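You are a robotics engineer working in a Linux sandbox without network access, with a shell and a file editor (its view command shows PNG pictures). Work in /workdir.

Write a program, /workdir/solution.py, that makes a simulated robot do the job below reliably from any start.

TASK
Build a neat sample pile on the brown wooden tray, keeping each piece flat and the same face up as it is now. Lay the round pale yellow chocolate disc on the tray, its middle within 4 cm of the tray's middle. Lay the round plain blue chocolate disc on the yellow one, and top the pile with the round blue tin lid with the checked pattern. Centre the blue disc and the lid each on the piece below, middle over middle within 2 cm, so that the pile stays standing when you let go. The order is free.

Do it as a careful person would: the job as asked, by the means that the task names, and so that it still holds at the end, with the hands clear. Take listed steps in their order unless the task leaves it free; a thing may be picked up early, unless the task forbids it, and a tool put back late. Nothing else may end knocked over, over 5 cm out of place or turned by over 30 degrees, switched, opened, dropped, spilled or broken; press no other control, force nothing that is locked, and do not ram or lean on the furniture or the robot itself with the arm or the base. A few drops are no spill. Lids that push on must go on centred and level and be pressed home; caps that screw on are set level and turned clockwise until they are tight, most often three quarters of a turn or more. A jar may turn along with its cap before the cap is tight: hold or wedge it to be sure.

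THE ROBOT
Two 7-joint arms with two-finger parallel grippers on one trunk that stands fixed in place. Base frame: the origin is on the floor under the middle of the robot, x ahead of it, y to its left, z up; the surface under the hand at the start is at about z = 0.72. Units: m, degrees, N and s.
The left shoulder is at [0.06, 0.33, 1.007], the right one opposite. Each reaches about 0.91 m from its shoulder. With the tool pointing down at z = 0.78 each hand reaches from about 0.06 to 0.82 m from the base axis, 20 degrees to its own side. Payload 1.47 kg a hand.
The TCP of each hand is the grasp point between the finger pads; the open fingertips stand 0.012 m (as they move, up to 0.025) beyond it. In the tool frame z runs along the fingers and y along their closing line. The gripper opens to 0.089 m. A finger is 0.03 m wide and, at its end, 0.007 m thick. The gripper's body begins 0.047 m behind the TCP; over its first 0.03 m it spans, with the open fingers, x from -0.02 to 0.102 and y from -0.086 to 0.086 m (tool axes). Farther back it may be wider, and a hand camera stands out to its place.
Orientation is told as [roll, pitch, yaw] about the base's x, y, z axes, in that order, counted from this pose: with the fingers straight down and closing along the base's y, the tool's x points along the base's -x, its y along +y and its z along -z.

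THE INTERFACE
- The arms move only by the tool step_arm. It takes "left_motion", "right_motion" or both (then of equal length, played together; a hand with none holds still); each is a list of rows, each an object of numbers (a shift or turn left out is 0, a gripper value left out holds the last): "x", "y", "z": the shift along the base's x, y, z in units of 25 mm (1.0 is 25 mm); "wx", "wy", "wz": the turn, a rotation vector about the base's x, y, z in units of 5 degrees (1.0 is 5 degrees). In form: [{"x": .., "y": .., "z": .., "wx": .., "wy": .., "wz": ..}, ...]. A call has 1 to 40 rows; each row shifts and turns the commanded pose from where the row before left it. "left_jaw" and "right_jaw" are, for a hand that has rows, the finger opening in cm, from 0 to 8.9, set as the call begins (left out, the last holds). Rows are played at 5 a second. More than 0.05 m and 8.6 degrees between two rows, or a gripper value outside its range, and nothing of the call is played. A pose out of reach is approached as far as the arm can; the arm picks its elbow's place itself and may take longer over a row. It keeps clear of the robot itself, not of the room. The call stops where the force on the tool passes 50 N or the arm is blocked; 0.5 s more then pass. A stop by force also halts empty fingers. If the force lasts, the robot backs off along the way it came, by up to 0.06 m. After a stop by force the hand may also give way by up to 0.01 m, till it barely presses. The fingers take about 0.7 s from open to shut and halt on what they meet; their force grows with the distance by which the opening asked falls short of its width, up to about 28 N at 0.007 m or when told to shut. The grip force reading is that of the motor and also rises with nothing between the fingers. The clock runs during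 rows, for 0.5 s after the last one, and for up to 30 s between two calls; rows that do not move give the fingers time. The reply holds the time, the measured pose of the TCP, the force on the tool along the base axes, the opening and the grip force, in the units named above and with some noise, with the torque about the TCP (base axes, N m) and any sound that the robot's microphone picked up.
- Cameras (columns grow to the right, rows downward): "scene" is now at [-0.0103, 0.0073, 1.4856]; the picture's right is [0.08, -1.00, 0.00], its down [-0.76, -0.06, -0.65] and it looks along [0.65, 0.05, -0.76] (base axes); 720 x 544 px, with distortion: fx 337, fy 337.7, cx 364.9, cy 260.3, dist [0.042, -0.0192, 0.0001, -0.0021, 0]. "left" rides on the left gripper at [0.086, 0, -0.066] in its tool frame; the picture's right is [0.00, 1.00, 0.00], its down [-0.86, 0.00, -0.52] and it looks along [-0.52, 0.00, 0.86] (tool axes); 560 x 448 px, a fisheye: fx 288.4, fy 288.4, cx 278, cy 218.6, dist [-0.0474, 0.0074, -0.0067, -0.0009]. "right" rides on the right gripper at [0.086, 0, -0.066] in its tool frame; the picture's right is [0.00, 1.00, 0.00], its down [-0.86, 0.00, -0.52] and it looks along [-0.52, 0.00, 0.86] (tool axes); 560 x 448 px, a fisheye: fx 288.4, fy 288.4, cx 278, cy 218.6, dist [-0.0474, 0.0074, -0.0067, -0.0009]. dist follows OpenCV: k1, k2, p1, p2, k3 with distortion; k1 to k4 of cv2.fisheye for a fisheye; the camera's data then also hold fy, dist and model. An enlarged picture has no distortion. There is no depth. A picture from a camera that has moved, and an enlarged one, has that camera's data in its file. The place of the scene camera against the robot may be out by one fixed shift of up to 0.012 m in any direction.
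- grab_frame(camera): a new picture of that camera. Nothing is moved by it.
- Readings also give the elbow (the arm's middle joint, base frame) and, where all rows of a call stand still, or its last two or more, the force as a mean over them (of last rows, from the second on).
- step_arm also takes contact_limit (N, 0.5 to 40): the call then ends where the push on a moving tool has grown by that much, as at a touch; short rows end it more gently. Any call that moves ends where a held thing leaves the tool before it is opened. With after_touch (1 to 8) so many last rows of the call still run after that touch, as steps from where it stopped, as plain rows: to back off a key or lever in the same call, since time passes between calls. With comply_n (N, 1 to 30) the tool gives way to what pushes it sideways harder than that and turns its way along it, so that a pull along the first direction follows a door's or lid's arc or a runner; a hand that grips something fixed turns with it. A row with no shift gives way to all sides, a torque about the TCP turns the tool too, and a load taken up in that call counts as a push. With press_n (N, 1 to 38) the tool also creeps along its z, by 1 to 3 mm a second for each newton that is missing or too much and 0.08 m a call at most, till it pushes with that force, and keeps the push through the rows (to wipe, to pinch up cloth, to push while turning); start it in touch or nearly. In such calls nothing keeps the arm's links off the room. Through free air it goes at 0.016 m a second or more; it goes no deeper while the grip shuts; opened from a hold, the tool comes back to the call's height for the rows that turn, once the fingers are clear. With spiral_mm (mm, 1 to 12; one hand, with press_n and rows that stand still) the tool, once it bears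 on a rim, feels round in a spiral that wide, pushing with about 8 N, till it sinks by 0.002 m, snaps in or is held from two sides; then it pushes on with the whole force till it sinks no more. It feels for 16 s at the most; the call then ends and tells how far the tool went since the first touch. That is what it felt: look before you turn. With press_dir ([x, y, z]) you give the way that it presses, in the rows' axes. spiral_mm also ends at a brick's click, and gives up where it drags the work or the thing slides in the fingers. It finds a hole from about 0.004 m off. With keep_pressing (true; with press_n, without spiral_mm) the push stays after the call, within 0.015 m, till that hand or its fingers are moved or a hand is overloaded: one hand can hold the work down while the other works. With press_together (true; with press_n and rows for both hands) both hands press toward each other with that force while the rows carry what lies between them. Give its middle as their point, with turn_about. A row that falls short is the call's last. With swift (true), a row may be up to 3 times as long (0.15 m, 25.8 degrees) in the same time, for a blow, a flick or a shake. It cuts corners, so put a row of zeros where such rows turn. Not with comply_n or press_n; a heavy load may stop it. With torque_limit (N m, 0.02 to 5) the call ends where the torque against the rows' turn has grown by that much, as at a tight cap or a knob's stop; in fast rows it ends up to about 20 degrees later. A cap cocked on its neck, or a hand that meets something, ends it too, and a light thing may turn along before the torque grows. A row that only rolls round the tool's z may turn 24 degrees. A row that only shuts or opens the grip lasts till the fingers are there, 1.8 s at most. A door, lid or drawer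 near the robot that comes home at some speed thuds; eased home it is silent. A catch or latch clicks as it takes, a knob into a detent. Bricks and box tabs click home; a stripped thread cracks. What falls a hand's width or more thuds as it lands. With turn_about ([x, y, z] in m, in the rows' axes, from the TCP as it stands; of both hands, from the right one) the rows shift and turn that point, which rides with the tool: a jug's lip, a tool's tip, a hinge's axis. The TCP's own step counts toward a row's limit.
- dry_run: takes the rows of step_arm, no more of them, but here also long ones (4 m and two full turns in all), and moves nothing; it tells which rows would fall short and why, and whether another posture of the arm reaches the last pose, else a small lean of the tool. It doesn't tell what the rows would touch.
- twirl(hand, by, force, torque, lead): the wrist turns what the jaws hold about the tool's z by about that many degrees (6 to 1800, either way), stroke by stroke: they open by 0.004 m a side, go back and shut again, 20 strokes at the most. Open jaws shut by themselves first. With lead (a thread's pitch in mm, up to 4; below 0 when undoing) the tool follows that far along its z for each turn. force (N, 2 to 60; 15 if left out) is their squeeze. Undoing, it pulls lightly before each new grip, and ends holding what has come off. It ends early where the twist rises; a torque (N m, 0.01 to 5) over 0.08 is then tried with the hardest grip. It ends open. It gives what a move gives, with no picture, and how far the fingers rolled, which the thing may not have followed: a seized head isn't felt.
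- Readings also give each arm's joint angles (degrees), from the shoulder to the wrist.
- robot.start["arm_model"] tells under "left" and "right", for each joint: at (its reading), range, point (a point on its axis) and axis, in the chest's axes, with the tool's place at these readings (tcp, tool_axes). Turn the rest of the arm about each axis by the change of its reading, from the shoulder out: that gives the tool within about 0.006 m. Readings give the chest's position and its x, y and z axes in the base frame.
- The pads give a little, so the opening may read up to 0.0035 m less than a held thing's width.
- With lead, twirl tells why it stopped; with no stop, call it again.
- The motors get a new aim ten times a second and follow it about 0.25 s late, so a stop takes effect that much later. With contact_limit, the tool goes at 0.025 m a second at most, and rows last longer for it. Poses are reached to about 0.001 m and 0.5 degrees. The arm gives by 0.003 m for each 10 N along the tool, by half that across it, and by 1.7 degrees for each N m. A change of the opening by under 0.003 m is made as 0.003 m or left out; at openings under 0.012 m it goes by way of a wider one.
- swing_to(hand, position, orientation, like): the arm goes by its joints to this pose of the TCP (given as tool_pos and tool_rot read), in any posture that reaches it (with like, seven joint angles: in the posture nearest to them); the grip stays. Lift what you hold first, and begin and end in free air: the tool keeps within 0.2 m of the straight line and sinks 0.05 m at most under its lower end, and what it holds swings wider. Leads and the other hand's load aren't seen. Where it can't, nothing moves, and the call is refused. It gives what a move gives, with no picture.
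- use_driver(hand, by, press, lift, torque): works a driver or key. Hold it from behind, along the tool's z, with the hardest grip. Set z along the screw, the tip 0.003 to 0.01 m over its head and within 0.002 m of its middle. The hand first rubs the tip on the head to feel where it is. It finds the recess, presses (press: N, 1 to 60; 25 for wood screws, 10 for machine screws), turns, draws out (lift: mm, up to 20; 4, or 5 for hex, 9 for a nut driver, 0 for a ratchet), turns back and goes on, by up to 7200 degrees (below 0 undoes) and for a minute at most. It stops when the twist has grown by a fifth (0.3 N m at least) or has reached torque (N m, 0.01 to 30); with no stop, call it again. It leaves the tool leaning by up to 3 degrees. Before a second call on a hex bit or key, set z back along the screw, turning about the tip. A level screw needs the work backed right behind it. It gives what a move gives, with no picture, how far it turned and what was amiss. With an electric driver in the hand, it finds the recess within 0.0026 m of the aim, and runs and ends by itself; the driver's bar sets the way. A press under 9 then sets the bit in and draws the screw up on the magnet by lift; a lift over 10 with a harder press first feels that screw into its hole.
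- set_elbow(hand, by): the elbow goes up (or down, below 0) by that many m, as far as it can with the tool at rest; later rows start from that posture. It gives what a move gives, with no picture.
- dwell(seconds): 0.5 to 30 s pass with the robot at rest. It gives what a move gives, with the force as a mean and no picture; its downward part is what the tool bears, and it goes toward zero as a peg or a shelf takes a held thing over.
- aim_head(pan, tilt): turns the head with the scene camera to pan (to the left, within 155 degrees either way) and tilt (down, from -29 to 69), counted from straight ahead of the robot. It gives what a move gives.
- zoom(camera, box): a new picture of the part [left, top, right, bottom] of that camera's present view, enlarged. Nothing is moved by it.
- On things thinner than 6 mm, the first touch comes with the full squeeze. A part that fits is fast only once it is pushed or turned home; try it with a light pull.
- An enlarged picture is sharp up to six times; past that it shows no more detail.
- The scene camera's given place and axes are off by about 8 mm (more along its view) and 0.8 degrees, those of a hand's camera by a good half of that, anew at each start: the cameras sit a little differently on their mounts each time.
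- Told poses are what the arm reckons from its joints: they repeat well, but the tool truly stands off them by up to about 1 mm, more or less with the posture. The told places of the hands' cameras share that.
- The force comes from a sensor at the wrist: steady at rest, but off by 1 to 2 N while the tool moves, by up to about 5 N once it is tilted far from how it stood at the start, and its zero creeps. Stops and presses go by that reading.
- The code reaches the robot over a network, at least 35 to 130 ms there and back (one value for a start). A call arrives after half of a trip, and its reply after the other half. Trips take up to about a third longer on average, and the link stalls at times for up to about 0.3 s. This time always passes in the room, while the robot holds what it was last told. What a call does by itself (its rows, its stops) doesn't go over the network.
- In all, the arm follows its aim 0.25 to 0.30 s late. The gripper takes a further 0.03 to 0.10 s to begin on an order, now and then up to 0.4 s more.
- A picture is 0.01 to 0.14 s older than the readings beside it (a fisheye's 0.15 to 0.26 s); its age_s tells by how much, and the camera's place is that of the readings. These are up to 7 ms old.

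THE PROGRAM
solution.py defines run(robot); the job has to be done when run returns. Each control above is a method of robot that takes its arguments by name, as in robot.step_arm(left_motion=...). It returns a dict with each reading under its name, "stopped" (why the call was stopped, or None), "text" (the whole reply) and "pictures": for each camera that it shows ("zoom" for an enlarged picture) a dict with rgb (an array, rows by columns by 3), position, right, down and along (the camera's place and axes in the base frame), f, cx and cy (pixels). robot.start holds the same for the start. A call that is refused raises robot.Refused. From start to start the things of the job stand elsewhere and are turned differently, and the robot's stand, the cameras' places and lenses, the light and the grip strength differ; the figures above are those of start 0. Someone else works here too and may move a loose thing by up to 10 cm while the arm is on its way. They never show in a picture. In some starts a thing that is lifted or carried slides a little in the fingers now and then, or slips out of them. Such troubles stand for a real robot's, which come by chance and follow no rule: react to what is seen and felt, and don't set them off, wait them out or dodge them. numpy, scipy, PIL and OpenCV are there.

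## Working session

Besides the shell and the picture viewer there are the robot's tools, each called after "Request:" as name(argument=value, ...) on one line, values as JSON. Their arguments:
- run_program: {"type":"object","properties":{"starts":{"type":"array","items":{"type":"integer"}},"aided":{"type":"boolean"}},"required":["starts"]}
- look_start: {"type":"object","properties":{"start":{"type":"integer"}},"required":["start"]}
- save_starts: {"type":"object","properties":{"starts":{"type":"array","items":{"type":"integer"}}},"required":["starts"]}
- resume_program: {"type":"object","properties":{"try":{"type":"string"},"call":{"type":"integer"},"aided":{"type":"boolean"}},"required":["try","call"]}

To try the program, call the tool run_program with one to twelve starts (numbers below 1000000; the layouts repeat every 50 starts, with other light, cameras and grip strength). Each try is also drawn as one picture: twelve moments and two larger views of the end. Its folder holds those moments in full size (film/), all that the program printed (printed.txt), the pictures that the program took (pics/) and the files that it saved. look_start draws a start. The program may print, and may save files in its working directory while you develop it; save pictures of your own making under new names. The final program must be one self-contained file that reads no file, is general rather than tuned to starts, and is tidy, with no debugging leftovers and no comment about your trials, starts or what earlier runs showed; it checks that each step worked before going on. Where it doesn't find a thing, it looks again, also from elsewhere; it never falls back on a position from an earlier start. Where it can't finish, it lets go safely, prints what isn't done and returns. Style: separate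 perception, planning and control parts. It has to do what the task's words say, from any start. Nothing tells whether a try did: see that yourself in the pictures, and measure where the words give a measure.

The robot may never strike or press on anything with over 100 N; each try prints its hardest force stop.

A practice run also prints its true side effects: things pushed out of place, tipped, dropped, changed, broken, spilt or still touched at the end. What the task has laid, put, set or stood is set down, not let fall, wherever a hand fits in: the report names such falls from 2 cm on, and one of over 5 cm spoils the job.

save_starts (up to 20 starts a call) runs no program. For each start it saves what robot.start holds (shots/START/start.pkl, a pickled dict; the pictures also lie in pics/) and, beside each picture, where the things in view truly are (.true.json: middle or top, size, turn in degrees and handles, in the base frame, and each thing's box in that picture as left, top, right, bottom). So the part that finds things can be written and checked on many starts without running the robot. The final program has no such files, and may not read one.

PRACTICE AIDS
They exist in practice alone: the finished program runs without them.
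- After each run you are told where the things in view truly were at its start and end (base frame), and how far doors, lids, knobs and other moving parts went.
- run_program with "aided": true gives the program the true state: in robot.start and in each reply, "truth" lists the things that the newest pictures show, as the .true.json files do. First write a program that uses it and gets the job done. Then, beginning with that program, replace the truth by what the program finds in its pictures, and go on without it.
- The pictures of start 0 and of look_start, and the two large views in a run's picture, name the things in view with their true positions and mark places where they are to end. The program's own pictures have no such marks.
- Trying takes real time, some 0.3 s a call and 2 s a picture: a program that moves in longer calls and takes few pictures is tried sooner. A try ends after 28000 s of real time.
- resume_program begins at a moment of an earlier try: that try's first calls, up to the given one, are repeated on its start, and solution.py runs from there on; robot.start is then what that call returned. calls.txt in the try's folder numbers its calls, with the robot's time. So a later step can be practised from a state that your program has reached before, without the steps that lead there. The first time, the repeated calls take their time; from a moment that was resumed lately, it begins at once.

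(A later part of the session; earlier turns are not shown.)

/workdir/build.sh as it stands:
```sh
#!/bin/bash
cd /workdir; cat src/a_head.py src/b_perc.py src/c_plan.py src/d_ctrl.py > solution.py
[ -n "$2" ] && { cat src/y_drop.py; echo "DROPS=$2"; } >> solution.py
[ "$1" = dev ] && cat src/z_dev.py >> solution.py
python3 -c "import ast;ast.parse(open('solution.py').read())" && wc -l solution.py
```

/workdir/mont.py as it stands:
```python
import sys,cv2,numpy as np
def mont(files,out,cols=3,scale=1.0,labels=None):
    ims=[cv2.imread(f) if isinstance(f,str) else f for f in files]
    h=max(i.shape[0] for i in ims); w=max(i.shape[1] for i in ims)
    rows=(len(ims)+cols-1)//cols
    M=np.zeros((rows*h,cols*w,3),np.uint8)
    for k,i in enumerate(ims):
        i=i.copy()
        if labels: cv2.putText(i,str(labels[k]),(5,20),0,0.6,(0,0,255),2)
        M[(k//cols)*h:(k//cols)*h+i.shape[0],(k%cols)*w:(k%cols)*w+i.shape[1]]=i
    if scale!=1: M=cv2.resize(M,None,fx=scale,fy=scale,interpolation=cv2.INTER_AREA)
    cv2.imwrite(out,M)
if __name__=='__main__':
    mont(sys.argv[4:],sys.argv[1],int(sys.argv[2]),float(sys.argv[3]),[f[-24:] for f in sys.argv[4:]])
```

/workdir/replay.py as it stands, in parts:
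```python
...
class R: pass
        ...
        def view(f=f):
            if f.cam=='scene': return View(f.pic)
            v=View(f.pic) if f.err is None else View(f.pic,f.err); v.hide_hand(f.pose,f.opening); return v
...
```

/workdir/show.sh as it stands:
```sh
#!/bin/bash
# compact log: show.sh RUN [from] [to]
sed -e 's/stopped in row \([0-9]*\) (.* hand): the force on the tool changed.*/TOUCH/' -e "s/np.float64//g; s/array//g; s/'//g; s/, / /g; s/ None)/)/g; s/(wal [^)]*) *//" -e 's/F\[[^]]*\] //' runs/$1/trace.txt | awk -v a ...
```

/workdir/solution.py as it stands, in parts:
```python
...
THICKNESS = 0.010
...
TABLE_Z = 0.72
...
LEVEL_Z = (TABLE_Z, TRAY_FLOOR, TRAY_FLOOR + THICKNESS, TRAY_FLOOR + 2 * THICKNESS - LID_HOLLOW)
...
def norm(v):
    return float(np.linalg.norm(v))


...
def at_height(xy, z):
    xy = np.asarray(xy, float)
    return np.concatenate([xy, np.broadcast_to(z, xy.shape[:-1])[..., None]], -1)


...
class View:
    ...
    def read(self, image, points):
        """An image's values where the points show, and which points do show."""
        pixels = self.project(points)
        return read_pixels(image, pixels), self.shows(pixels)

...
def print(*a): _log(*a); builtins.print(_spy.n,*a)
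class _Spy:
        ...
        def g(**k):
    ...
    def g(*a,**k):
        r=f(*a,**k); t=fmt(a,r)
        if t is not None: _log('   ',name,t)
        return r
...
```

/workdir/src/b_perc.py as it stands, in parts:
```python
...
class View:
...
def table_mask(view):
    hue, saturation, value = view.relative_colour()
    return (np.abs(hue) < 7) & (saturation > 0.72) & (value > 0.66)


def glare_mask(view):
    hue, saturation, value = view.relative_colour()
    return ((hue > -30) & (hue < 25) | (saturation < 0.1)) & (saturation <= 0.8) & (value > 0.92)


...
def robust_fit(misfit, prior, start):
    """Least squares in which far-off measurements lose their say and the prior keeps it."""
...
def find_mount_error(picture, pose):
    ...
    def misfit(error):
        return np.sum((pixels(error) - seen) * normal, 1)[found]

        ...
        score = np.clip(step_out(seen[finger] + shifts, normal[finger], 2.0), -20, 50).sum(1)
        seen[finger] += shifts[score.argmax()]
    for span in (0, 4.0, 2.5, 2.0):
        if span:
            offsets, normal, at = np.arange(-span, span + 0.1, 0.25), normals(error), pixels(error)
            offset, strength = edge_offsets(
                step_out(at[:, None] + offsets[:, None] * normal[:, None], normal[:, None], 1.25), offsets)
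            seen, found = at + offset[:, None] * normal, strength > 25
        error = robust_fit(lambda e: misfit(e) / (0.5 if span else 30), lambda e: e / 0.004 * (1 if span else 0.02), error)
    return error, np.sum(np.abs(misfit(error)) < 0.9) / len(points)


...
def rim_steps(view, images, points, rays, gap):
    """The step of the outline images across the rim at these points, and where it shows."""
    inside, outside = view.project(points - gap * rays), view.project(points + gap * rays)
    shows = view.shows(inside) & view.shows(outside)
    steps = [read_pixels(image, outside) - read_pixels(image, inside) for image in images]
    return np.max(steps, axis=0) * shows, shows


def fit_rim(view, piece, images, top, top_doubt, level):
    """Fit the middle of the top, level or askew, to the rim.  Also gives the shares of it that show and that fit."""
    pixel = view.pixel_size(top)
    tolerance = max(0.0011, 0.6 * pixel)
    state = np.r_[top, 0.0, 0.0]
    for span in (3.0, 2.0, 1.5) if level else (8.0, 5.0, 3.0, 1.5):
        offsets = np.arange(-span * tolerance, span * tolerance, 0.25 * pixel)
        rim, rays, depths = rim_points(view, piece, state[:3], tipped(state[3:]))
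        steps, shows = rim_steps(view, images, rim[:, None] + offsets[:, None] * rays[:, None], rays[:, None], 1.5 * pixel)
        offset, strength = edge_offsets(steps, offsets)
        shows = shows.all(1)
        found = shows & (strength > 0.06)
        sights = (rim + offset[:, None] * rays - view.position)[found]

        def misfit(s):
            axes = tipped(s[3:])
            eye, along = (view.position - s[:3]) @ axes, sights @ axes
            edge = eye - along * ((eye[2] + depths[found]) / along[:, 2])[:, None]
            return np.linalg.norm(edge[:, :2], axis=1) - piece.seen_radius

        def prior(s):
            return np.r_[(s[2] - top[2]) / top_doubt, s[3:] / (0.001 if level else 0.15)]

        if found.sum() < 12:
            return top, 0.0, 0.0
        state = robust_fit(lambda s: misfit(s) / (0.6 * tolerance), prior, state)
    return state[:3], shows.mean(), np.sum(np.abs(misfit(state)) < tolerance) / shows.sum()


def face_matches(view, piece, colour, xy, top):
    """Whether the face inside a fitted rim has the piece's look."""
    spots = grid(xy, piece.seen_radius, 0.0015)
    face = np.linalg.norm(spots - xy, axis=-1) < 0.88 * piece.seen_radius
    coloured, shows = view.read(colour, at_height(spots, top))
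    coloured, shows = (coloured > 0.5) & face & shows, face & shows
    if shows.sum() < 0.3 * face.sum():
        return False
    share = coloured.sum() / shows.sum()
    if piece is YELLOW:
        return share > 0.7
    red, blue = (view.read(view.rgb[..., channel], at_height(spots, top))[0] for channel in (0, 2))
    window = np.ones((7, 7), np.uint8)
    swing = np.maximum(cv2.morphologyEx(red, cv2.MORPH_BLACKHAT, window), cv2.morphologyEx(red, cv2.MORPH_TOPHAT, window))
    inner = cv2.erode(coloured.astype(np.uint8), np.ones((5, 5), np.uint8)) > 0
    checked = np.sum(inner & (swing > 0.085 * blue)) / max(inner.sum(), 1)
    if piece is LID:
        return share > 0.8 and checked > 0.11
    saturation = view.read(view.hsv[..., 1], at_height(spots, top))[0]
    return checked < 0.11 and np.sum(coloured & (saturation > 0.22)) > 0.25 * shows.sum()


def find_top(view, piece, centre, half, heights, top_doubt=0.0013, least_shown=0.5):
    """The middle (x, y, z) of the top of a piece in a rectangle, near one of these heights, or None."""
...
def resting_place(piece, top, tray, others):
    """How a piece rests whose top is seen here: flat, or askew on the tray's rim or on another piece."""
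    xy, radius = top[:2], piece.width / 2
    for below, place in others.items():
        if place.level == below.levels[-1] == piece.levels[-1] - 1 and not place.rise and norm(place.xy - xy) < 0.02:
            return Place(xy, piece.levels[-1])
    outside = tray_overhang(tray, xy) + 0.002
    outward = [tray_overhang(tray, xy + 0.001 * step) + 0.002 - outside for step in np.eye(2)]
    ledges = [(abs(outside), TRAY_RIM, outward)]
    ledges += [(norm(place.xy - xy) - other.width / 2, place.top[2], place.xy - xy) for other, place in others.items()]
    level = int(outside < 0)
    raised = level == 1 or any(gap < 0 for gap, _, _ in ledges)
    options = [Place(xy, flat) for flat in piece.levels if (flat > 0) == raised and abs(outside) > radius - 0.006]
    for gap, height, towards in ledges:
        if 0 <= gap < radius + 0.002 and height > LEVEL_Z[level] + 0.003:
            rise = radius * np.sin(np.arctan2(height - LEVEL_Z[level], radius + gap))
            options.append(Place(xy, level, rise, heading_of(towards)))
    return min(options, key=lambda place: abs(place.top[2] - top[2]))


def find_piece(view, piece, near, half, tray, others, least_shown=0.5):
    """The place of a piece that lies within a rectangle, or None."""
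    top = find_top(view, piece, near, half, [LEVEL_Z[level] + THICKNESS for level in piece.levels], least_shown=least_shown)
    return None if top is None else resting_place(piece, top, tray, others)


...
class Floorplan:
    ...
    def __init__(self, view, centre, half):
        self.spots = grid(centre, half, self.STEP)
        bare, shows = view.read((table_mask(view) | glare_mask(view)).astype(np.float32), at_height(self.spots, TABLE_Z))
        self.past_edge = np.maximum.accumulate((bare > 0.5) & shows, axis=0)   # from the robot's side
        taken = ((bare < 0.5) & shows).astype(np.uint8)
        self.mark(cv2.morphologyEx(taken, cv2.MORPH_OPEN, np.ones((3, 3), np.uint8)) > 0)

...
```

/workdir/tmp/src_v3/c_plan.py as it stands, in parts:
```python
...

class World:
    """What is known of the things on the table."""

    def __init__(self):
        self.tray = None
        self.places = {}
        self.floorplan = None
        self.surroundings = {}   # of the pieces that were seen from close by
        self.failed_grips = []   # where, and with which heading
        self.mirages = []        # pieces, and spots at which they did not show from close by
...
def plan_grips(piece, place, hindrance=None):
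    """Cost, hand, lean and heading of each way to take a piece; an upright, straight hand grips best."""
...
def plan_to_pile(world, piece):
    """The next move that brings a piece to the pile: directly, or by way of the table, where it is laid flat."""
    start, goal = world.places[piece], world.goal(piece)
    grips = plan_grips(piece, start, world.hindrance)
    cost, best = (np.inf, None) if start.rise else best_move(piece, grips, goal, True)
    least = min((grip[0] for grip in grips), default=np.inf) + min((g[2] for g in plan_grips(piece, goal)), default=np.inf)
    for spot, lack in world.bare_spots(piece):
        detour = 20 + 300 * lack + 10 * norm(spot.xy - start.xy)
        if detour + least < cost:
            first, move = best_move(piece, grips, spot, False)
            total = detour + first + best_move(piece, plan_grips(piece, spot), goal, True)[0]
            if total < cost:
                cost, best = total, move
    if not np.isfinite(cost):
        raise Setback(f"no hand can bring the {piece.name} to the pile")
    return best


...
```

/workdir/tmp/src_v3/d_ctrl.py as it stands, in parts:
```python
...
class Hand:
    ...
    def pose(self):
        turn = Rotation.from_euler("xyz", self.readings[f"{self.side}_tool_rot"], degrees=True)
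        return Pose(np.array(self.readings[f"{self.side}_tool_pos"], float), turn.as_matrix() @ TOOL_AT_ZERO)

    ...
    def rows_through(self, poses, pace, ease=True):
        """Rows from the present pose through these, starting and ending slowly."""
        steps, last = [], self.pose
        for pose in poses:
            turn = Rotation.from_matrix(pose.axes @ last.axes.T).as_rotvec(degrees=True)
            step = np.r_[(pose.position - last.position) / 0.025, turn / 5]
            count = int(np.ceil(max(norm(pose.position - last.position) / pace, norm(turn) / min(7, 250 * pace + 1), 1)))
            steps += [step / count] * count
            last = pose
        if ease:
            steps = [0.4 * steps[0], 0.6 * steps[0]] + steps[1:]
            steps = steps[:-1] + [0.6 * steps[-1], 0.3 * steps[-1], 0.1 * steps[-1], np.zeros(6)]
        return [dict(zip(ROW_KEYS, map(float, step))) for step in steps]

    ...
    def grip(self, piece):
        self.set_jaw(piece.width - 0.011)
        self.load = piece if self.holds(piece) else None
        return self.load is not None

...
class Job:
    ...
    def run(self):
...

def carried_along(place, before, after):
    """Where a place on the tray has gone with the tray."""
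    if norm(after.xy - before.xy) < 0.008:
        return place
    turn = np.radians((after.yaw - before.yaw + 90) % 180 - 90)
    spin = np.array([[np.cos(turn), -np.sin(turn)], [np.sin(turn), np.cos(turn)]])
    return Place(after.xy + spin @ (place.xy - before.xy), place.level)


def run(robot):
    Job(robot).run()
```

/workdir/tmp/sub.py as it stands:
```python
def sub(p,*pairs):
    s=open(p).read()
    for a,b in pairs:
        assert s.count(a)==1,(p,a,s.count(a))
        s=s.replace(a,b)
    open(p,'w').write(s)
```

Request:
run_program(starts=[28,200,201,202,203,204,205,206,207,209,210,212], aided=true)

```text
start 28: the program ran to its end; ended at 308 s after 124 calls; force stops 0; side effects: none; picture: runs/015_start28/film.png
truly, at the start (base frame, m): chocolate disc middle [0.356, -0.153, 0.725], turned 154.0 degrees; walnut tray top [0.778, -0.013, 0.729], turned -112.0 degrees; chocolate disc middle [0.643, 0.22, 0.725], turned -154.0 degrees; tin lid middle [0.396, -0.033, 0.725], turned 85.0 degrees; wooden pen holder middle [0.639, -0.384, 0.77], turned 59.0 degrees; coin dish middle [0.469, -0.396, 0.728], turned 80.0 degrees; flask cap middle [0.56, -0.555, 0.919], turned 85.0 degrees; walnut tray middle [0.778, -0.013, 0.728], turned -112.0 degrees; tea flask middle [0.56, -0.555, 0.822], turned 85.0 degrees
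truly, at the end (base frame, m): chocolate disc middle [0.779, -0.012, 0.734], turned 139.0 degrees; walnut tray top [0.778, -0.013, 0.729], turned -112.0 degrees; chocolate disc middle [0.779, -0.012, 0.745], turned -169.0 degrees; tin lid middle [0.78, -0.013, 0.748], turned 67.0 degrees; pot lid middle [0.462, -0.691, 0.938], turned 57.0 degrees; steel water pot middle [0.477, -0.669, 0.822], turned 57.0 degrees; flask cap middle [0.56, -0.555, 0.919], turned 85.0 degrees; tea flask middle [0.56, -0.555, 0.822], turned 85.0 degrees
truly, parts that move: till paper cover turns from 0 (shut) to 105 (open) degrees: -0 at the start, -0 to -0 on the way, -0 at the end
124 the pile stands on the tray

start 200: the program ran to its end; ended at 246 s after 110 calls; force stops 0; side effects: none; picture: runs/015_start200/film.png
truly, at the start (base frame, m): chocolate disc middle [0.497, -0.09, 0.725], turned -34.0 degrees; walnut tray top [0.867, -0.165, 0.729], turned -173.0 degrees; chocolate disc middle [0.442, 0.15, 0.725], turned 170.0 degrees; tin lid middle [0.377, -0.158, 0.725], turned 96.0 degrees; wooden pen holder middle [0.682, -0.458, 0.77], turned 70.0 degrees; coin dish middle [0.516, -0.501, 0.728], turned 91.0 degrees; flask cap middle [0.635, -0.641, 0.919], turned 96.0 degrees; tea flask middle [0.635, -0.641, 0.822], turned 96.0 degrees; walnut tray middle [0.867, -0.165, 0.728], turned -173.0 degrees
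truly, at the end (base frame, m): chocolate disc middle [0.852, -0.167, 0.734], turned -51.0 degrees; walnut tray top [0.867, -0.165, 0.729], turned -173.0 degrees; chocolate disc middle [0.852, -0.167, 0.745], turned 129.0 degrees; tin lid middle [0.852, -0.168, 0.748], turned 76.0 degrees; pot lid middle [0.565, -0.793, 0.938], turned 68.0 degrees; flask cap middle [0.635, -0.641, 0.919], turned 96.0 degrees; steel water pot middle [0.575, -0.768, 0.822], turned 68.0 degrees; tea flask middle [0.635, -0.641, 0.822], turned 96.0 degrees; coin dish middle [0.516, -0.501, 0.728], turned 91.0 degrees
truly, parts that move: milk chocolate stock box lid turns from 0 (shut) to 150 (open) degrees: -0 at the start, -0 to -0 on the way, -0 at the end; matcha chocolate stock box lid turns from 0 (shut) to 150 (open) degrees: -0 at the start, -0 to -0 on the way, -0 at the end; nut chocolate stock box lid turns from 0 (shut) to 150 (open) degrees: -0 at the start, -0 to -0 on the way, -0 at the end; till paper cover turns from 0 (shut) to 105 (open) degrees: -0 at the start, -0 to -0 on the way, -0 at the end; dated stock box lid turns from 0 (shut) to 150 (open) degrees: -0 at the start, -0 to -0 on the way, -0 at the end
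110 the pile stands on the tray

start 201: the program ran to its end; ended at 270 s after 117 calls; force stops 0; side effects: none; picture: runs/015_start201/film.png
truly, at the start (base frame, m): chocolate disc middle [0.411, -0.391, 0.725], turned 82.0 degrees; walnut tray top [0.785, -0.094, 0.729], turned 108.0 degrees; chocolate disc middle [0.746, 0.178, 0.725], turned 37.0 degrees; tin lid middle [0.543, -0.047, 0.725], turned 83.0 degrees; coin dish middle [0.605, -0.411, 0.728], turned 78.0 degrees; flask cap middle [0.692, -0.574, 0.919], turned 83.0 degrees; wooden pen holder middle [0.776, -0.404, 0.77], turned 57.0 degrees; tea flask middle [0.692, -0.574, 0.822], turned 83.0 degrees; walnut tray middle [0.785, -0.094, 0.728], turned 108.0 degrees
truly, at the end (base frame, m): chocolate disc middle [0.784, -0.094, 0.734], turned 110.0 degrees; walnut tray top [0.785, -0.094, 0.729], turned 108.0 degrees; chocolate disc middle [0.785, -0.094, 0.745], turned 19.0 degrees; tin lid middle [0.785, -0.094, 0.748], turned 72.0 degrees; pot lid middle [0.591, -0.707, 0.938], turned 55.0 degrees; steel water pot middle [0.606, -0.685, 0.822], turned 55.0 degrees; flask cap middle [0.692, -0.574, 0.919], turned 83.0 degrees; white serving dish middle [0.382, -0.959, 0.731], turned 87.0 degrees
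truly, parts that move: milk chocolate stock box lid turns from 0 (shut) to 150 (open) degrees: -0 at the start, -0 to -0 on the way, -0 at the end; matcha chocolate stock box lid turns from 0 (shut) to 150 (open) degrees: -0 at the start, -0 to -0 on the way, -0 at the end; nut chocolate stock box lid turns from 0 (shut) to 150 (open) degrees: -0 at the start, -0 to -0 on the way, -0 at the end; fruit chocolate stock box lid turns from 0 (shut) to 150 (open) degrees: -0 at the start, -0 to -0 on the way, -0 at the end
117 the pile stands on the tray

start 202: the program ran to its end; ended at 243 s after 99 calls; force stops 0; side effects: none; picture: runs/015_start202/film.png
truly, at the start (base frame, m): chocolate disc middle [0.381, -0.073, 0.725], turned -117.0 degrees; walnut tray top [0.797, 0.044, 0.729], turned -96.0 degrees; chocolate disc middle [0.781, 0.357, 0.725], turned -90.0 degrees; tin lid middle [0.465, 0.151, 0.725], turned 87.0 degrees; coin dish middle [0.551, -0.209, 0.728], turned 82.0 degrees; flask cap middle [0.647, -0.366, 0.919], turned 87.0 degrees; tea flask middle [0.647, -0.366, 0.822], turned 87.0 degrees; wooden pen holder middle [0.721, -0.191, 0.77], turned 61.0 degrees; pot lid middle [0.554, -0.505, 0.938], turned 59.0 degrees; steel water pot middle [0.568, -0.482, 0.822], turned 59.0 degrees
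truly, at the end (base frame, m): chocolate disc middle [0.798, 0.043, 0.734], turned -87.0 degrees; walnut tray top [0.797, 0.044, 0.729], turned -96.0 degrees; tin lid middle [0.799, 0.041, 0.748], turned 90.0 degrees; pot lid middle [0.554, -0.505, 0.938], turned 59.0 degrees; white serving dish middle [0.392, -0.905, 0.731], turned 91.0 degrees; steel water pot middle [0.568, -0.482, 0.822], turned 59.0 degrees
truly, parts that move: milk chocolate stock box lid turns from 0 (shut) to 150 (open) degrees: -0 at the start, -0 to -0 on the way, -0 at the end; matcha chocolate stock box lid turns from 0 (shut) to 150 (open) degrees: -0 at the start, -0 to -0 on the way, -0 at the end; nut chocolate stock box lid turns from 0 (shut) to 150 (open) degrees: -0 at the start, -0 to -0 on the way, -0 at the end
99 the pile stands on the tray

start 203: the program ran to its end; ended at 203 s after 93 calls; force stops 0; side effects: none; picture: runs/015_start203/film.png
truly, at the start (base frame, m): chocolate disc middle [0.561, -0.028, 0.725], turned -9.0 degrees; walnut tray top [0.808, 0.128, 0.729], turned 85.0 degrees; chocolate disc middle [0.572, 0.166, 0.725], turned 20.0 degrees; tin lid middle [0.465, 0.093, 0.725], turned 94.0 degrees; coin dish middle [0.592, -0.255, 0.728], turned 89.0 degrees; flask cap middle [0.706, -0.399, 0.919], turned 94.0 degrees; wooden pen holder middle [0.759, -0.217, 0.77], turned 68.0 degrees; tea flask middle [0.706, -0.399, 0.822], turned 94.0 degrees
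truly, at the end (base frame, m): chocolate disc middle [0.807, 0.129, 0.734], turned 12.0 degrees; walnut tray top [0.808, 0.128, 0.729], turned 85.0 degrees; tin lid middle [0.808, 0.128, 0.748], turned 109.0 degrees; pot lid middle [0.63, -0.548, 0.938], turned 66.0 degrees; steel water pot middle [0.641, -0.524, 0.822], turned 66.0 degrees; white serving dish middle [0.514, -0.93, 0.731], turned 98.0 degrees
truly, parts that move: milk chocolate stock box lid turns from 0 (shut) to 150 (open) degrees: -0 at the start, -0 to -0 on the way, -0 at the end; matcha chocolate stock box lid turns from 0 (shut) to 150 (open) degrees: -0 at the start, -0 to -0 on the way, -0 at the end; nut chocolate stock box lid turns from 0 (shut) to 150 (open) degrees: -0 at the start, -0 to -0 on the way, -0 at the end
93 the pile stands on the tray

start 204: the program ran to its end; ended at 207 s after 97 calls; force stops 0; side effects: none; picture: runs/015_start204/film.png
truly, at the start (base frame, m): chocolate disc middle [0.481, -0.004, 0.725], turned 20.0 degrees; walnut tray top [0.818, 0.144, 0.729], turned -12.0 degrees; chocolate disc middle [0.491, 0.304, 0.725], turned -98.0 degrees; tin lid middle [0.507, 0.111, 0.725], turned 95.0 degrees; coin dish middle [0.644, -0.233, 0.728], turned 90.0 degrees; flask cap middle [0.763, -0.374, 0.919], turned 95.0 degrees; wooden pen holder middle [0.81, -0.19, 0.77], turned 69.0 degrees; tea flask middle [0.763, -0.374, 0.822], turned 95.0 degrees
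truly, at the end (base frame, m): chocolate disc middle [0.818, 0.147, 0.734], turned 45.0 degrees; walnut tray top [0.818, 0.144, 0.729], turned -12.0 degrees; tin lid middle [0.819, 0.148, 0.748], turned 108.0 degrees; pot lid middle [0.692, -0.525, 0.938], turned 67.0 degrees; white serving dish middle [0.581, -0.841, 0.731], turned 99.0 degrees
truly, parts that move: milk chocolate stock box lid turns from 0 (shut) to 150 (open) degrees: -0 at the start, -0 to -0 on the way, -0 at the end; matcha chocolate stock box lid turns from 0 (shut) to 150 (open) degrees: -0 at the start, -0 to -0 on the way, -0 at the end; nut chocolate stock box lid turns from 0 (shut) to 150 (open) degrees: -0 at the start, -0 to -0 on the way, -0 at the end
97 the pile stands on the tray

start 205: the program ran to its end; ended at 255 s after 118 calls; force stops 0; side effects: none; picture: runs/015_start205/film.png
truly, at the start (base frame, m): chocolate disc middle [0.562, -0.019, 0.725], turned -16.0 degrees; walnut tray top [0.868, 0.151, 0.729], turned -27.0 degrees; chocolate disc middle [0.397, 0.364, 0.725], turned 134.0 degrees; tin lid middle [0.498, 0.145, 0.725], turned 94.0 degrees; coin dish middle [0.626, -0.202, 0.728], turned 89.0 degrees; flask cap middle [0.741, -0.346, 0.919], turned 94.0 degrees; wooden pen holder middle [0.793, -0.164, 0.77], turned 68.0 degrees; tea flask middle [0.741, -0.346, 0.822], turned 94.0 degrees
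truly, at the end (base frame, m): chocolate disc middle [0.851, 0.154, 0.734], turned 7.0 degrees; walnut tray top [0.868, 0.151, 0.729], turned -27.0 degrees; tin lid middle [0.852, 0.155, 0.748], turned 105.0 degrees; pot lid middle [0.666, -0.495, 0.938], turned 66.0 degrees
truly, parts that move: milk chocolate stock box lid turns from 0 (shut) to 150 (open) degrees: -0 at the start, -0 to -0 on the way, -0 at the end; matcha chocolate stock box lid turns from 0 (shut) to 150 (open) degrees: -0 at the start, -0 to -0 on the way, -0 at the end; nut chocolate stock box lid turns from 0 (shut) to 150 (open) degrees: -0 at the start, -0 to -0 on the way, -0 at the end
118 the pile stands on the tray

start 206: the program ran to its end; ended at 203 s after 93 calls; force stops 0; side effects: none; picture: runs/015_start206/film.png
truly, at the start (base frame, m): chocolate disc middle [0.466, -0.064, 0.725], turned -1.0 degrees; walnut tray top [0.879, 0.077, 0.729], turned -90.0 degrees; chocolate disc middle [0.652, 0.343, 0.725], turned -32.0 degrees; tin lid middle [0.52, 0.123, 0.725], turned 83.0 degrees; coin dish middle [0.583, -0.241, 0.728], turned 78.0 degrees; flask cap middle [0.669, -0.404, 0.919], turned 83.0 degrees; wooden pen holder middle [0.754, -0.234, 0.77], turned 57.0 degrees; tea flask middle [0.669, -0.404, 0.822], turned 83.0 degrees
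truly, at the end (base frame, m): chocolate disc middle [0.86, 0.084, 0.734], turned 26.0 degrees; walnut tray top [0.879, 0.077, 0.729], turned -90.0 degrees; tin lid middle [0.86, 0.085, 0.748], turned 91.0 degrees; pot lid middle [0.568, -0.537, 0.938], turned 55.0 degrees; steel water pot middle [0.583, -0.515, 0.822], turned 55.0 degrees; white serving dish middle [0.375, -0.981, 0.731], turned 87.0 degrees
truly, parts that move: nut chocolate stock box lid turns from 0 (shut) to 150 (open) degrees: -0 at the start, -0 to -0 on the way, -0 at the end; matcha chocolate stock box lid turns from 0 (shut) to 150 (open) degrees: -0 at the start, -0 to -0 on the way, -0 at the end
93 the pile stands on the tray

start 207: the program ran to its end; ended at 234 s after 98 calls; force stops 0; side effects: none; picture: runs/015_start207/film.png
truly, at the start (base frame, m): chocolate disc middle [0.412, -0.211, 0.725], turned 164.0 degrees; walnut tray top [0.777, 0.067, 0.729], turned -89.0 degrees; chocolate disc middle [0.633, 0.462, 0.725], turned 69.0 degrees; tin lid middle [0.471, 0.127, 0.725], turned 94.0 degrees; coin dish middle [0.6, -0.22, 0.728], turned 89.0 degrees; wooden pen holder middle [0.766, -0.182, 0.77], turned 68.0 degrees; flask cap middle [0.714, -0.364, 0.919], turned 94.0 degrees; tea flask middle [0.714, -0.364, 0.822], turned 94.0 degrees; walnut tray middle [0.777, 0.067, 0.728], turned -89.0 degrees; pot lid middle [0.639, -0.513, 0.938], turned 66.0 degrees; steel water pot middle [0.65, -0.489, 0.822], turned 66.0 degrees
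truly, at the end (base frame, m): chocolate disc middle [0.779, 0.068, 0.734], turned -159.0 degrees; walnut tray top [0.777, 0.067, 0.729], turned -89.0 degrees; tin lid middle [0.78, 0.067, 0.748], turned 100.0 degrees; pot lid middle [0.639, -0.513, 0.938], turned 66.0 degrees; white serving dish middle [0.523, -0.883, 0.731], turned 98.0 degrees; steel water pot middle [0.65, -0.489, 0.822], turned 66.0 degrees
truly, parts that move: milk chocolate stock box lid turns from 0 (shut) to 150 (open) degrees: -0 at the start, -0 to -0 on the way, -0 at the end; matcha chocolate stock box lid turns from 0 (shut) to 150 (open) degrees: -0 at the start, -0 to -0 on the way, -0 at the end; nut chocolate stock box lid turns from 0 (shut) to 150 (open) degrees: -0 at the start, -0 to -0 on the way, -0 at the end
98 the pile stands on the tray

start 209: the program ran to its end; ended at 238 s after 105 calls; force stops 0; side effects: none; picture: runs/015_start209/film.png
truly, at the start (base frame, m): chocolate disc middle [0.493, -0.15, 0.725], turned 47.0 degrees; walnut tray top [0.719, -0.024, 0.729], turned 156.0 degrees; chocolate disc middle [0.611, 0.321, 0.725], turned 9.0 degrees; tin lid middle [0.393, 0.022, 0.725], turned 92.0 degrees; coin dish middle [0.51, -0.329, 0.728], turned 87.0 degrees; wooden pen holder middle [0.678, -0.296, 0.77], turned 66.0 degrees; flask cap middle [0.621, -0.476, 0.919], turned 92.0 degrees; walnut tray middle [0.719, -0.024, 0.728], turned 156.0 degrees; tea flask middle [0.621, -0.476, 0.822], turned 92.0 degrees
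truly, at the end (base frame, m): chocolate disc middle [0.721, -0.022, 0.734], turned 44.0 degrees; walnut tray top [0.719, -0.024, 0.729], turned 156.0 degrees; chocolate disc middle [0.723, -0.023, 0.745], turned -19.0 degrees; tin lid middle [0.724, -0.023, 0.748], turned 70.0 degrees; pot lid middle [0.541, -0.623, 0.938], turned 64.0 degrees; steel water pot middle [0.552, -0.599, 0.822], turned 64.0 degrees; flask cap middle [0.621, -0.476, 0.919], turned 92.0 degrees; white serving dish middle [0.498, -0.9, 0.731], turned 96.0 degrees; tea flask middle [0.621, -0.476, 0.822], turned 92.0 degrees
truly, parts that move: matcha chocolate stock box lid turns from 0 (shut) to 150 (open) degrees: -0 at the start, -0 to -0 on the way, -0 at the end; nut chocolate stock box lid turns from 0 (shut) to 150 (open) degrees: -0 at the start, -0 to -0 on the way, -0 at the end; milk chocolate stock box lid turns from 0 (shut) to 150 (open) degrees: -0 at the start, -0 to -0 on the way, -0 at the end
105 the pile stands on the tray

start 210: the program ran to its end; ended at 202 s after 90 calls; force stops 0; side effects: none; picture: runs/015_start210/film.png
truly, at the start (base frame, m): chocolate disc middle [0.392, -0.427, 0.725], turned 1.0 degrees; walnut tray top [0.774, -0.192, 0.729], turned -170.0 degrees; chocolate disc middle [0.571, 0.066, 0.725], turned -40.0 degrees; tin lid middle [0.482, -0.144, 0.725], turned 86.0 degrees; coin dish middle [0.559, -0.506, 0.728], turned 81.0 degrees; wooden pen holder middle [0.73, -0.492, 0.77], turned 60.0 degrees; flask cap middle [0.652, -0.664, 0.919], turned 86.0 degrees
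truly, at the end (base frame, m): chocolate disc middle [0.775, -0.192, 0.734], turned 28.0 degrees; walnut tray top [0.774, -0.192, 0.729], turned -170.0 degrees; chocolate disc middle [0.778, -0.192, 0.745], turned -67.0 degrees; tin lid middle [0.778, -0.191, 0.748], turned 73.0 degrees; pot lid middle [0.557, -0.801, 0.938], turned 58.0 degrees; steel water pot middle [0.571, -0.779, 0.822], turned 58.0 degrees; flask cap middle [0.652, -0.664, 0.919], turned 86.0 degrees; tea flask middle [0.652, -0.664, 0.822], turned 86.0 degrees; white serving dish middle [0.402, -0.985, 0.731], turned 90.0 degrees; coin dish middle [0.559, -0.506, 0.728], turned 81.0 degrees
truly, parts that move: milk chocolate stock box lid turns from 0 (shut) to 150 (open) degrees: -0 at the start, -0 to -0 on the way, -0 at the end; matcha chocolate stock box lid turns from 0 (shut) to 150 (open) degrees: -0 at the start, -0 to -0 on the way, -0 at the end; nut chocolate stock box lid turns from 0 (shut) to 150 (open) degrees: -0 at the start, -0 to -0 on the way, -0 at the end; fruit chocolate stock box lid turns from 0 (shut) to 150 (open) degrees: -0 at the start, -0 to -0 on the way, -0 at the end; dated stock box lid turns from 0 (shut) to 150 (open) degrees: -0 at the start, -0 to -0 on the way, -0 at the end
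90 the pile stands on the tray

start 212: the program ran to its end; ended at 204 s after 95 calls; force stops 0; side effects: none; picture: runs/015_start212/film.png
truly, at the start (base frame, m): chocolate disc middle [0.437, -0.148, 0.725], turned -178.0 degrees; walnut tray top [0.713, 0.154, 0.729], turned 84.0 degrees; chocolate disc middle [0.527, 0.316, 0.725], turned 111.0 degrees; tin lid middle [0.467, 0.172, 0.725], turned 96.0 degrees; flask cap middle [0.73, -0.309, 0.919], turned 96.0 degrees; coin dish middle [0.609, -0.17, 0.728], turned 91.0 degrees; tea flask middle [0.73, -0.309, 0.822], turned 96.0 degrees; wooden pen holder middle [0.774, -0.125, 0.77], turned 70.0 degrees; pot lid middle [0.66, -0.461, 0.938], turned 68.0 degrees; walnut tray middle [0.713, 0.154, 0.728], turned 84.0 degrees; steel water pot middle [0.67, -0.437, 0.822], turned 68.0 degrees
truly, at the end (base frame, m): chocolate disc middle [0.714, 0.154, 0.734], turned -141.0 degrees; walnut tray top [0.713, 0.154, 0.729], turned 84.0 degrees; tin lid middle [0.715, 0.154, 0.748], turned 102.0 degrees; pot lid middle [0.66, -0.461, 0.938], turned 68.0 degrees
95 the pile stands on the tray
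```

```bash
cd /workdir && python3 ev.py '015*'
```

```text
== 015_start200
   12 yellow r lean 30 turn 0 L1 | 38 blue r lean 30 turn 0 L2 | 64 lid r lean 0 turn 0 L0 | 85 lid r lean 30 turn 0 L3
== 015_start201
   12 yellow r lean 0 turn 0 L0 | 34 yellow r lean 15 turn 0 L1 | 59 blue l lean 40 turn 0 L2 | 91 lid r lean 15 turn 0 L3
== 015_start202
   9 NOMOUNT | 15 yellow l lean 25 turn 0 L1 | 44 blue l lean 25 turn 0 L2 | 69 unwind | 73 lid l lean 25 turn 0 L3
== 015_start203
   9 NOMOUNT | 15 yellow l lean 20 turn 0 L1 | 41 blue l lean 20 turn 0 L2 | 67 lid l lean 20 turn 0 L3
== 015_start204
   9 NOMOUNT | 15 yellow l lean 20 turn 0 L1 | 41 blue l lean 20 turn 0 L2 | 46 blue l lean 20 turn -10 L2 | 48 blue l lean 20 turn 0 L2 | 71 lid l lean 20 turn 0 L3
== 015_start205
   9 NOMOUNT | 15 yellow l lean 30 turn 0 L1 | 45 blue l lean 0 turn 0 L0 | 67 blue l lean 30 turn 0 L2 | 92 lid l lean 30 turn 0 L3
== 015_start206
   9 NOMOUNT | 15 yellow l lean 40 turn 0 L1 | 41 blue l lean 40 turn 0 L2 | 67 lid l lean 40 turn 0 L3
== 015_start207
   9 NOMOUNT | 15 yellow l lean 15 turn 0 L1 | 44 blue l lean 15 turn 0 L2 | 70 lid l lean 20 turn 0 L3
== 015_start209
   12 yellow r lean 5 turn 0 L1 | 21 FAILEDGRIP | 22 yellow r lean 5 turn -20 L1 | 24 yellow r lean 5 turn 0 L1 | 47 blue l lean 15 turn 0 L2 | 79 lid r lean 5 turn 0 L3
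== 015_start210
   12 yellow r lean 5 turn 0 L1 | 38 blue r lean 5 turn 0 L2 | 52 ERR blue [-4.   0.2 -3.9] [line_up carry] | 64 lid r lean 5 turn 0 L3
== 015_start212
   9 NOMOUNT | 15 yellow l lean 0 turn 0 L1 | 41 blue l lean 0 turn 0 L2 | 69 lid l lean 0 turn 0 L3
== 015_start28
   12 yellow l lean 25 turn 0 L1 | 21 yellow r lean 0 turn 0 L0 | 44 yellow r lean 25 turn 0 L1 | 69 blue l lean 25 turn 0 L2 | 98 lid r lean 25 turn 0 L3 | 121 ERR tin [-1.5 -0.8 -8.6] [look_at travel]
```

```bash
cd /workdir && ./show.sh 015_start209 12 26 190; for s in 202 203 204 205 206 207 212; do grep find_mount runs/015_start$s/trace.txt | awk '{printf "%s ", $NF}'; echo; done; cat tmp/m.py; python3 tmp/m.py 015_start203 9 12
```

```text
12 PIC right (cho [0.493 -0.15 0.725] 0) (cho [0.611 0.321 0.725] 0) (tin [0.393 0.022 0.725] 0)
    find_tray [ 0.72  -0.022] 66.0 d0.003
    plan_move yellow disc right lean 5 turn 0 -> [ 0.72  -0.022] L1
13 t32.2 r [look_at travel] [0.4745 -0.155 1.0505] [0.0 10.2 -157.1] op 0.0888 0.0 j[-23 -18 40 120 14 64 -11] 
14 t34.8 r [look_at travel] [0.4581 -0.1614 0.8429] [0.0 4.9 -157.2] op 0.0888 0.1 j[-27 2 50 139 -2 34 2] 
15 PIC right (cho [0.493 -0.15 0.725] 0) (cho [0.611 0.321 0.725] 0) (tin [0.393 0.022 0.725] 0)
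    find_top yellow disc [ 0.4929 -0.1491  0.7296]
    plan_move yellow disc right lean 5 turn 0 -> [ 0.72  -0.022] L1
16 t36.9 r [look_at travel] [0.4469 -0.1683 0.8093] [0.0 4.9 -157.2] op 0.0888 0.1 j[-26 6 48 143 -9 28 6] 
17 PIC right (cho [0.493 -0.15 0.725] 0) (cho [0.611 0.321 0.725] 0) (tin [0.393 0.022 0.725] 0)
    find_top yellow disc [ 0.4927 -0.1491  0.7289]
18 t40.3 r [take straddle] [0.4929 -0.1502 0.7502] [0.0 4.9 -157.2] op 0.0888 0.1 j[-14 25 34 131 -33 25 23] 
19 t41.9 r [take straddle set_jaw] [0.4929 -0.1502 0.7502] [0.0 4.9 -157.2] op 0.0828 0.1 j[-14 25 34 131 -33 25 23] 
20 t43.9 r [take straddle feel_down] [0.4928 -0.1492 0.7462] [0.0 4.9 -157.2] op 0.0828 0.9 j[-14 26 34 131 -34 25 24] TOUCH
21 t45.5 r [take release set_jaw] [0.4929 -0.1491 0.7462] [0.0 4.9 -157.7] op 0.0888 0.1 j[-13 26 33 131 -33 25 25] 
22 t47.2 r [take] [0.4927 -0.1492 0.7762] [0.0 4.9 -157.7] op 0.0888 0.0 j[-17 21 38 132 -27 28 20] 
    plan_move yellow disc right lean 5 turn -20 -> [ 0.72  -0.022] L1
23 t49.5 r [look_at travel] [0.4527 -0.1658 0.8431] [0.0 5.0 -157.2] op 0.0888 0.0 j[-29 0 51 140 0 34 0] 
24 PIC right (cho [0.444 -0.126 0.725] 0) (cho [0.611 0.321 0.725] 0) (tin [0.393 0.022 0.725] 0)
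    find_top yellow disc [ 0.4433 -0.1258  0.7279]
    plan_move yellow disc right lean 5 turn 0 -> [ 0.72  -0.022] L1
25 t51.9 r [look_at travel] [0.3986 -0.1499 0.8095] [0.2 5.1 -151.7] op 0.0888 0.0 j[-24 -3 53 150 5 26 -4] 
26 PIC right (cho [0.444 -0.126 0.725] 0) (cho [0.611 0.321 0.725] 0) (tin [0.393 0.022 0.725] 0)
    find_top yellow disc [ 0.4442 -0.1262  0.7288]
0.76 0.95 
0.50 0.97 
0.80 0.97 
0.73 0.97 
0.68 0.97 
0.62 0.94 
0.68 0.97 
import sys; sys.path.insert(0,'/workdir')
from replay import *
from mont import mont
run=sys.argv[1]; ns=list(map(int,sys.argv[2:]))
fs={f.n:f for f in frames(run) if f.n in ns}
mont([fs[n].path+'.png' for n in ns],'/workdir/tmp/m.png',3,1.0,ns)
```

View /workdir/tmp/m.png

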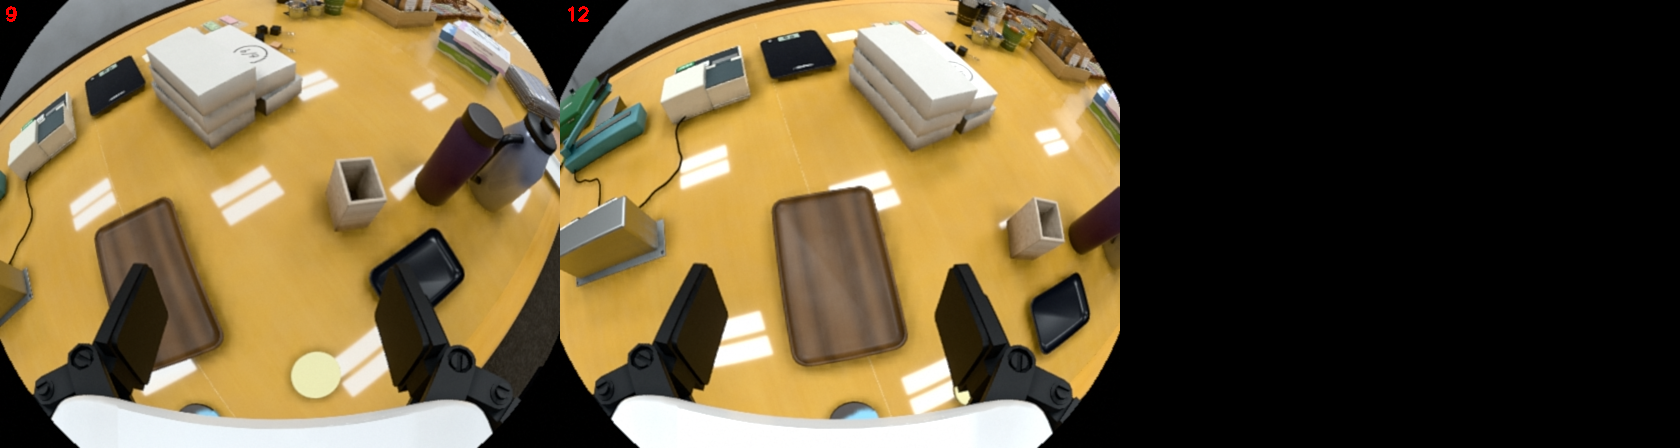

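```bash
cd /workdir && ./build.sh && (python3 -m pyflakes solution.py 2>&1 | head); awk 'length>120{print FILENAME": "FNR": "length}' solution.py; python3 - <<'E'
import ast,re
s=open('/workdir/solution.py').read(); t=ast.parse(s)
names=set()
for n in ast.walk(t):
    if isinstance(n,(ast.FunctionDef,ast.ClassDef)): names.add(n.name)
    if isinstance(n,ast.Name) and isinstance(n.ctx,ast.Store): names.add(n.id)
    if isinstance(n,ast.arg): names.add(n.arg)
    if isinstance(n,ast.Attribute) and isinstance(n.ctx,ast.Store): names.add(n.attr)
    if isinstance(n,(ast.Import,ast.ImportFrom)): names|={a.asname or a.name for a in n.names}
print('used once:',[n for n in sorted(names) if len(re.findall(r'\b'+re.escape(n)+r'\b',s))<2])
for f in ast.walk(t):
    if isinstance(f,ast.FunctionDef):
        st={n.id for n in ast.walk(f) if isinstance(n,ast.Name) and isinstance(n.ctx,ast.Store)}|{a.arg for a in f.args.args}
        ld={n.id for n in ast.walk(f) if isinstance(n,ast.Name) and isinstance(n.ctx,ast.Load)}
        u=st-ld-{'_','self'}
        if u: print(f.name,u)
print(re.findall(r'open\(|truth|pickle|trial|start \d',s))
E
```

```text
1306 solution.py
python3.13: No module named pyflakes
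solution.py: 324: 123
solution.py: 365: 123
solution.py: 399: 122
solution.py: 463: 124
solution.py: 516: 121
solution.py: 781: 123
solution.py: 886: 121
used once: []
[]
```

```bash
cd /workdir && python3 - <<'E'
import sys; sys.path.insert(0,'tmp')
from sub import sub
sub('src/b_perc.py',
("""        error = robust_fit(lambda e: misfit(e) / (0.5 if span else 30), lambda e: e / 0.004 * (1 if span else 0.02), error)
""","""        pixel_doubt, mount_doubt = (0.5, 0.004) if span else (30, 0.2)
        error = robust_fit(lambda e: misfit(e) / pixel_doubt, lambda e: e / mount_doubt, error)
"""),
("""        steps, shows = rim_steps(view, images, rim[:, None] + offsets[:, None] * rays[:, None], rays[:, None], 1.5 * pixel)
""","""        across = rim[:, None] + offsets[:, None] * rays[:, None]
        steps, shows = rim_steps(view, images, across, rays[:, None], 1.5 * pixel)
"""),
("""    swing = np.maximum(cv2.morphologyEx(red, cv2.MORPH_BLACKHAT, window), cv2.morphologyEx(red, cv2.MORPH_TOPHAT, window))
""","""    swing = np.maximum(*(cv2.morphologyEx(red, kind, window) for kind in (cv2.MORPH_BLACKHAT, cv2.MORPH_TOPHAT)))
"""),
("""    top = find_top(view, piece, near, half, [LEVEL_Z[level] + THICKNESS for level in piece.levels], least_shown=least_shown)
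""","""    heights = [LEVEL_Z[level] + THICKNESS for level in piece.levels]
    top = find_top(view, piece, near, half, heights, least_shown=least_shown)
"""),
("""        bare, shows = view.read((table_mask(view) | glare_mask(view)).astype(np.float32), at_height(self.spots, TABLE_Z))
""","""        table = (table_mask(view) | glare_mask(view)).astype(np.float32)
        bare, shows = view.read(table, at_height(self.spots, TABLE_Z))
"""),
("""    \"\"\"How a piece rests whose top is seen here: flat, or askew on the tray's rim or on another piece.\"\"\"
""","""    \"\"\"How a piece rests whose top is seen here: in the pile, flat, or askew on the tray's rim or another piece.\"\"\"
"""))
sub('src/c_plan.py',
("""    least = min((grip[0] for grip in grips), default=np.inf) + min((g[2] for g in plan_grips(piece, goal)), default=np.inf)
""","""    least = min((effort for effort, _, _, _ in grips), default=np.inf)
    least += min((lean for _, _, lean, _ in plan_grips(piece, goal)), default=np.inf)
"""))
sub('src/d_ctrl.py',
("""            count = int(np.ceil(max(norm(pose.position - last.position) / pace, norm(turn) / min(7, 250 * pace + 1), 1)))
""","""            turn_pace = min(7, 250 * pace + 1)
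            count = int(np.ceil(max(norm(pose.position - last.position) / pace, norm(turn) / turn_pace, 1)))
"""))
# carried_along is geometry for the world model: it belongs with planning
s=open('src/d_ctrl.py').read()
i=s.index('def carried_along'); j=s.index('def run(robot)')
fn=s[i:j]; open('src/d_ctrl.py','w').write(s[:i]+s[j:])
sub('src/c_plan.py',("class World:\n",fn+"class World:\n"))
E
./build.sh && awk 'length>120{print FILENAME": "FNR": "length}' solution.py; tail -12 solution.py; grep -n "^# ====" -A1 solution.py | grep -v "====" ; sed -n '/^def carried_along/,/^class World/p' solution.py; sed -n 128,140p solution.py; cp -r src tmp/src_v4; md5sum solution.py
```

```text
1312 solution.py
                    break
        for hand in self.hands.values():
            try:
                hand.park()
            except (Setback, self.robot.Refused) as setback:
                print("setback:", setback)
        undone = self.world.undone() if surveyed else PILE
        print("not done: " + ", ".join(p.name for p in undone) if undone else "the pile stands on the tray")


def run(robot):
    Job(robot).run()
18-# The things and the robot (metres and degrees)
20-
--
136-# Perception
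138-
--
565-# Planning
567-
--
849-# Control
851-
def carried_along(place, before, after):
    """Where a place on the tray has gone with the tray."""
    if norm(after.xy - before.xy) < 0.008:
        return place
    turn = np.radians((after.yaw - before.yaw + 90) % 180 - 90)
    spin = np.array([[np.cos(turn), -np.sin(turn)], [np.sin(turn), np.cos(turn)]])
    return Place(after.xy + spin @ (place.xy - before.xy), place.level)


class World:


def fingertip(opening):
    """How far the fingertips stand beyond the TCP; they advance as the jaws shut."""
    return float(np.interp(opening, [0.060, 0.073, 0.080, 0.089], [0.0212, 0.0181, 0.0156, 0.0123]))


# =============================================================================
# Perception
# =============================================================================


class View:
d642eb4510955c3b8883c79600c09bae  solution.py
```

Request:
run_program(starts=[213,217])

```text
start 213: the program ran to its end; ended at 201 s after 90 calls; force stops 0; side effects: none; picture: runs/016_start213/film.png
truly, at the start (base frame, m): chocolate disc middle [0.448, -0.124, 0.725], turned 105.0 degrees; walnut tray top [0.82, 0.145, 0.729], turned -147.0 degrees; chocolate disc middle [0.507, 0.216, 0.725], turned 75.0 degrees; tin lid middle [0.495, 0.092, 0.725], turned 97.0 degrees; coin dish middle [0.642, -0.248, 0.728], turned 92.0 degrees; flask cap middle [0.764, -0.385, 0.919], turned 97.0 degrees; wooden pen holder middle [0.806, -0.201, 0.77], turned 71.0 degrees
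truly, at the end (base frame, m): chocolate disc middle [0.82, 0.144, 0.734], turned 141.0 degrees; walnut tray top [0.82, 0.145, 0.729], turned -147.0 degrees; tin lid middle [0.822, 0.143, 0.748], turned 112.0 degrees; pot lid middle [0.697, -0.539, 0.938], turned 69.0 degrees
truly, parts that move: milk chocolate stock box lid turns from 0 (shut) to 150 (open) degrees: -0 at the start, -0 to -0 on the way, -0 at the end; matcha chocolate stock box lid turns from 0 (shut) to 150 (open) degrees: -0 at the start, -0 to -0 on the way, -0 at the end; nut chocolate stock box lid turns from 0 (shut) to 150 (open) degrees: -0 at the start, -0 to -0 on the way, -0 at the end
the pile stands on the tray

start 217: the program ran to its end; ended at 295 s after 126 calls; force stops 0; side effects: none; picture: runs/016_start217/film.png
truly, at the start (base frame, m): chocolate disc middle [0.498, -0.257, 0.725], turned 81.0 degrees; walnut tray top [0.883, -0.093, 0.729], turned -179.0 degrees; chocolate disc middle [0.776, 0.176, 0.725], turned 54.0 degrees; tin lid middle [0.533, -0.031, 0.725], turned 93.0 degrees; coin dish middle [0.655, -0.381, 0.728], turned 88.0 degrees; tea flask middle [0.767, -0.526, 0.822], turned 93.0 degrees; wooden pen holder middle [0.822, -0.346, 0.77], turned 67.0 degrees; pot lid middle [0.689, -0.674, 0.938], turned 65.0 degrees; steel water pot middle [0.7, -0.65, 0.822], turned 65.0 degrees
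truly, at the end (base frame, m): chocolate disc middle [0.862, -0.098, 0.734], turned 87.0 degrees; walnut tray top [0.883, -0.093, 0.729], turned -179.0 degrees; chocolate disc middle [0.863, -0.097, 0.745], turned 24.0 degrees; tin lid middle [0.862, -0.098, 0.748], turned 77.0 degrees; pot lid middle [0.689, -0.674, 0.938], turned 65.0 degrees; white serving dish middle [0.559, -0.874, 0.731], turned 97.0 degrees; steel water pot middle [0.7, -0.65, 0.822], turned 65.0 degrees
truly, parts that move: milk chocolate stock box lid turns from 0 (shut) to 150 (open) degrees: -0 at the start, -0 to -0 on the way, -0 at the end; matcha chocolate stock box lid turns from 0 (shut) to 150 (open) degrees: -0 at the start, -0 to -0 on the way, -0 at the end; nut chocolate stock box lid turns from 0 (shut) to 150 (open) degrees: -0 at the start, -0 to -0 on the way, -0 at the end; dated stock box lid turns from 0 (shut) to 150 (open) degrees: -0 at the start, -0 to -0 on the way, -0 at the end; fruit chocolate stock box lid turns from 0 (shut) to 150 (open) degrees: -0 at the start, -0 to -0 on the way, -0 at the end
the pile stands on the tray
```

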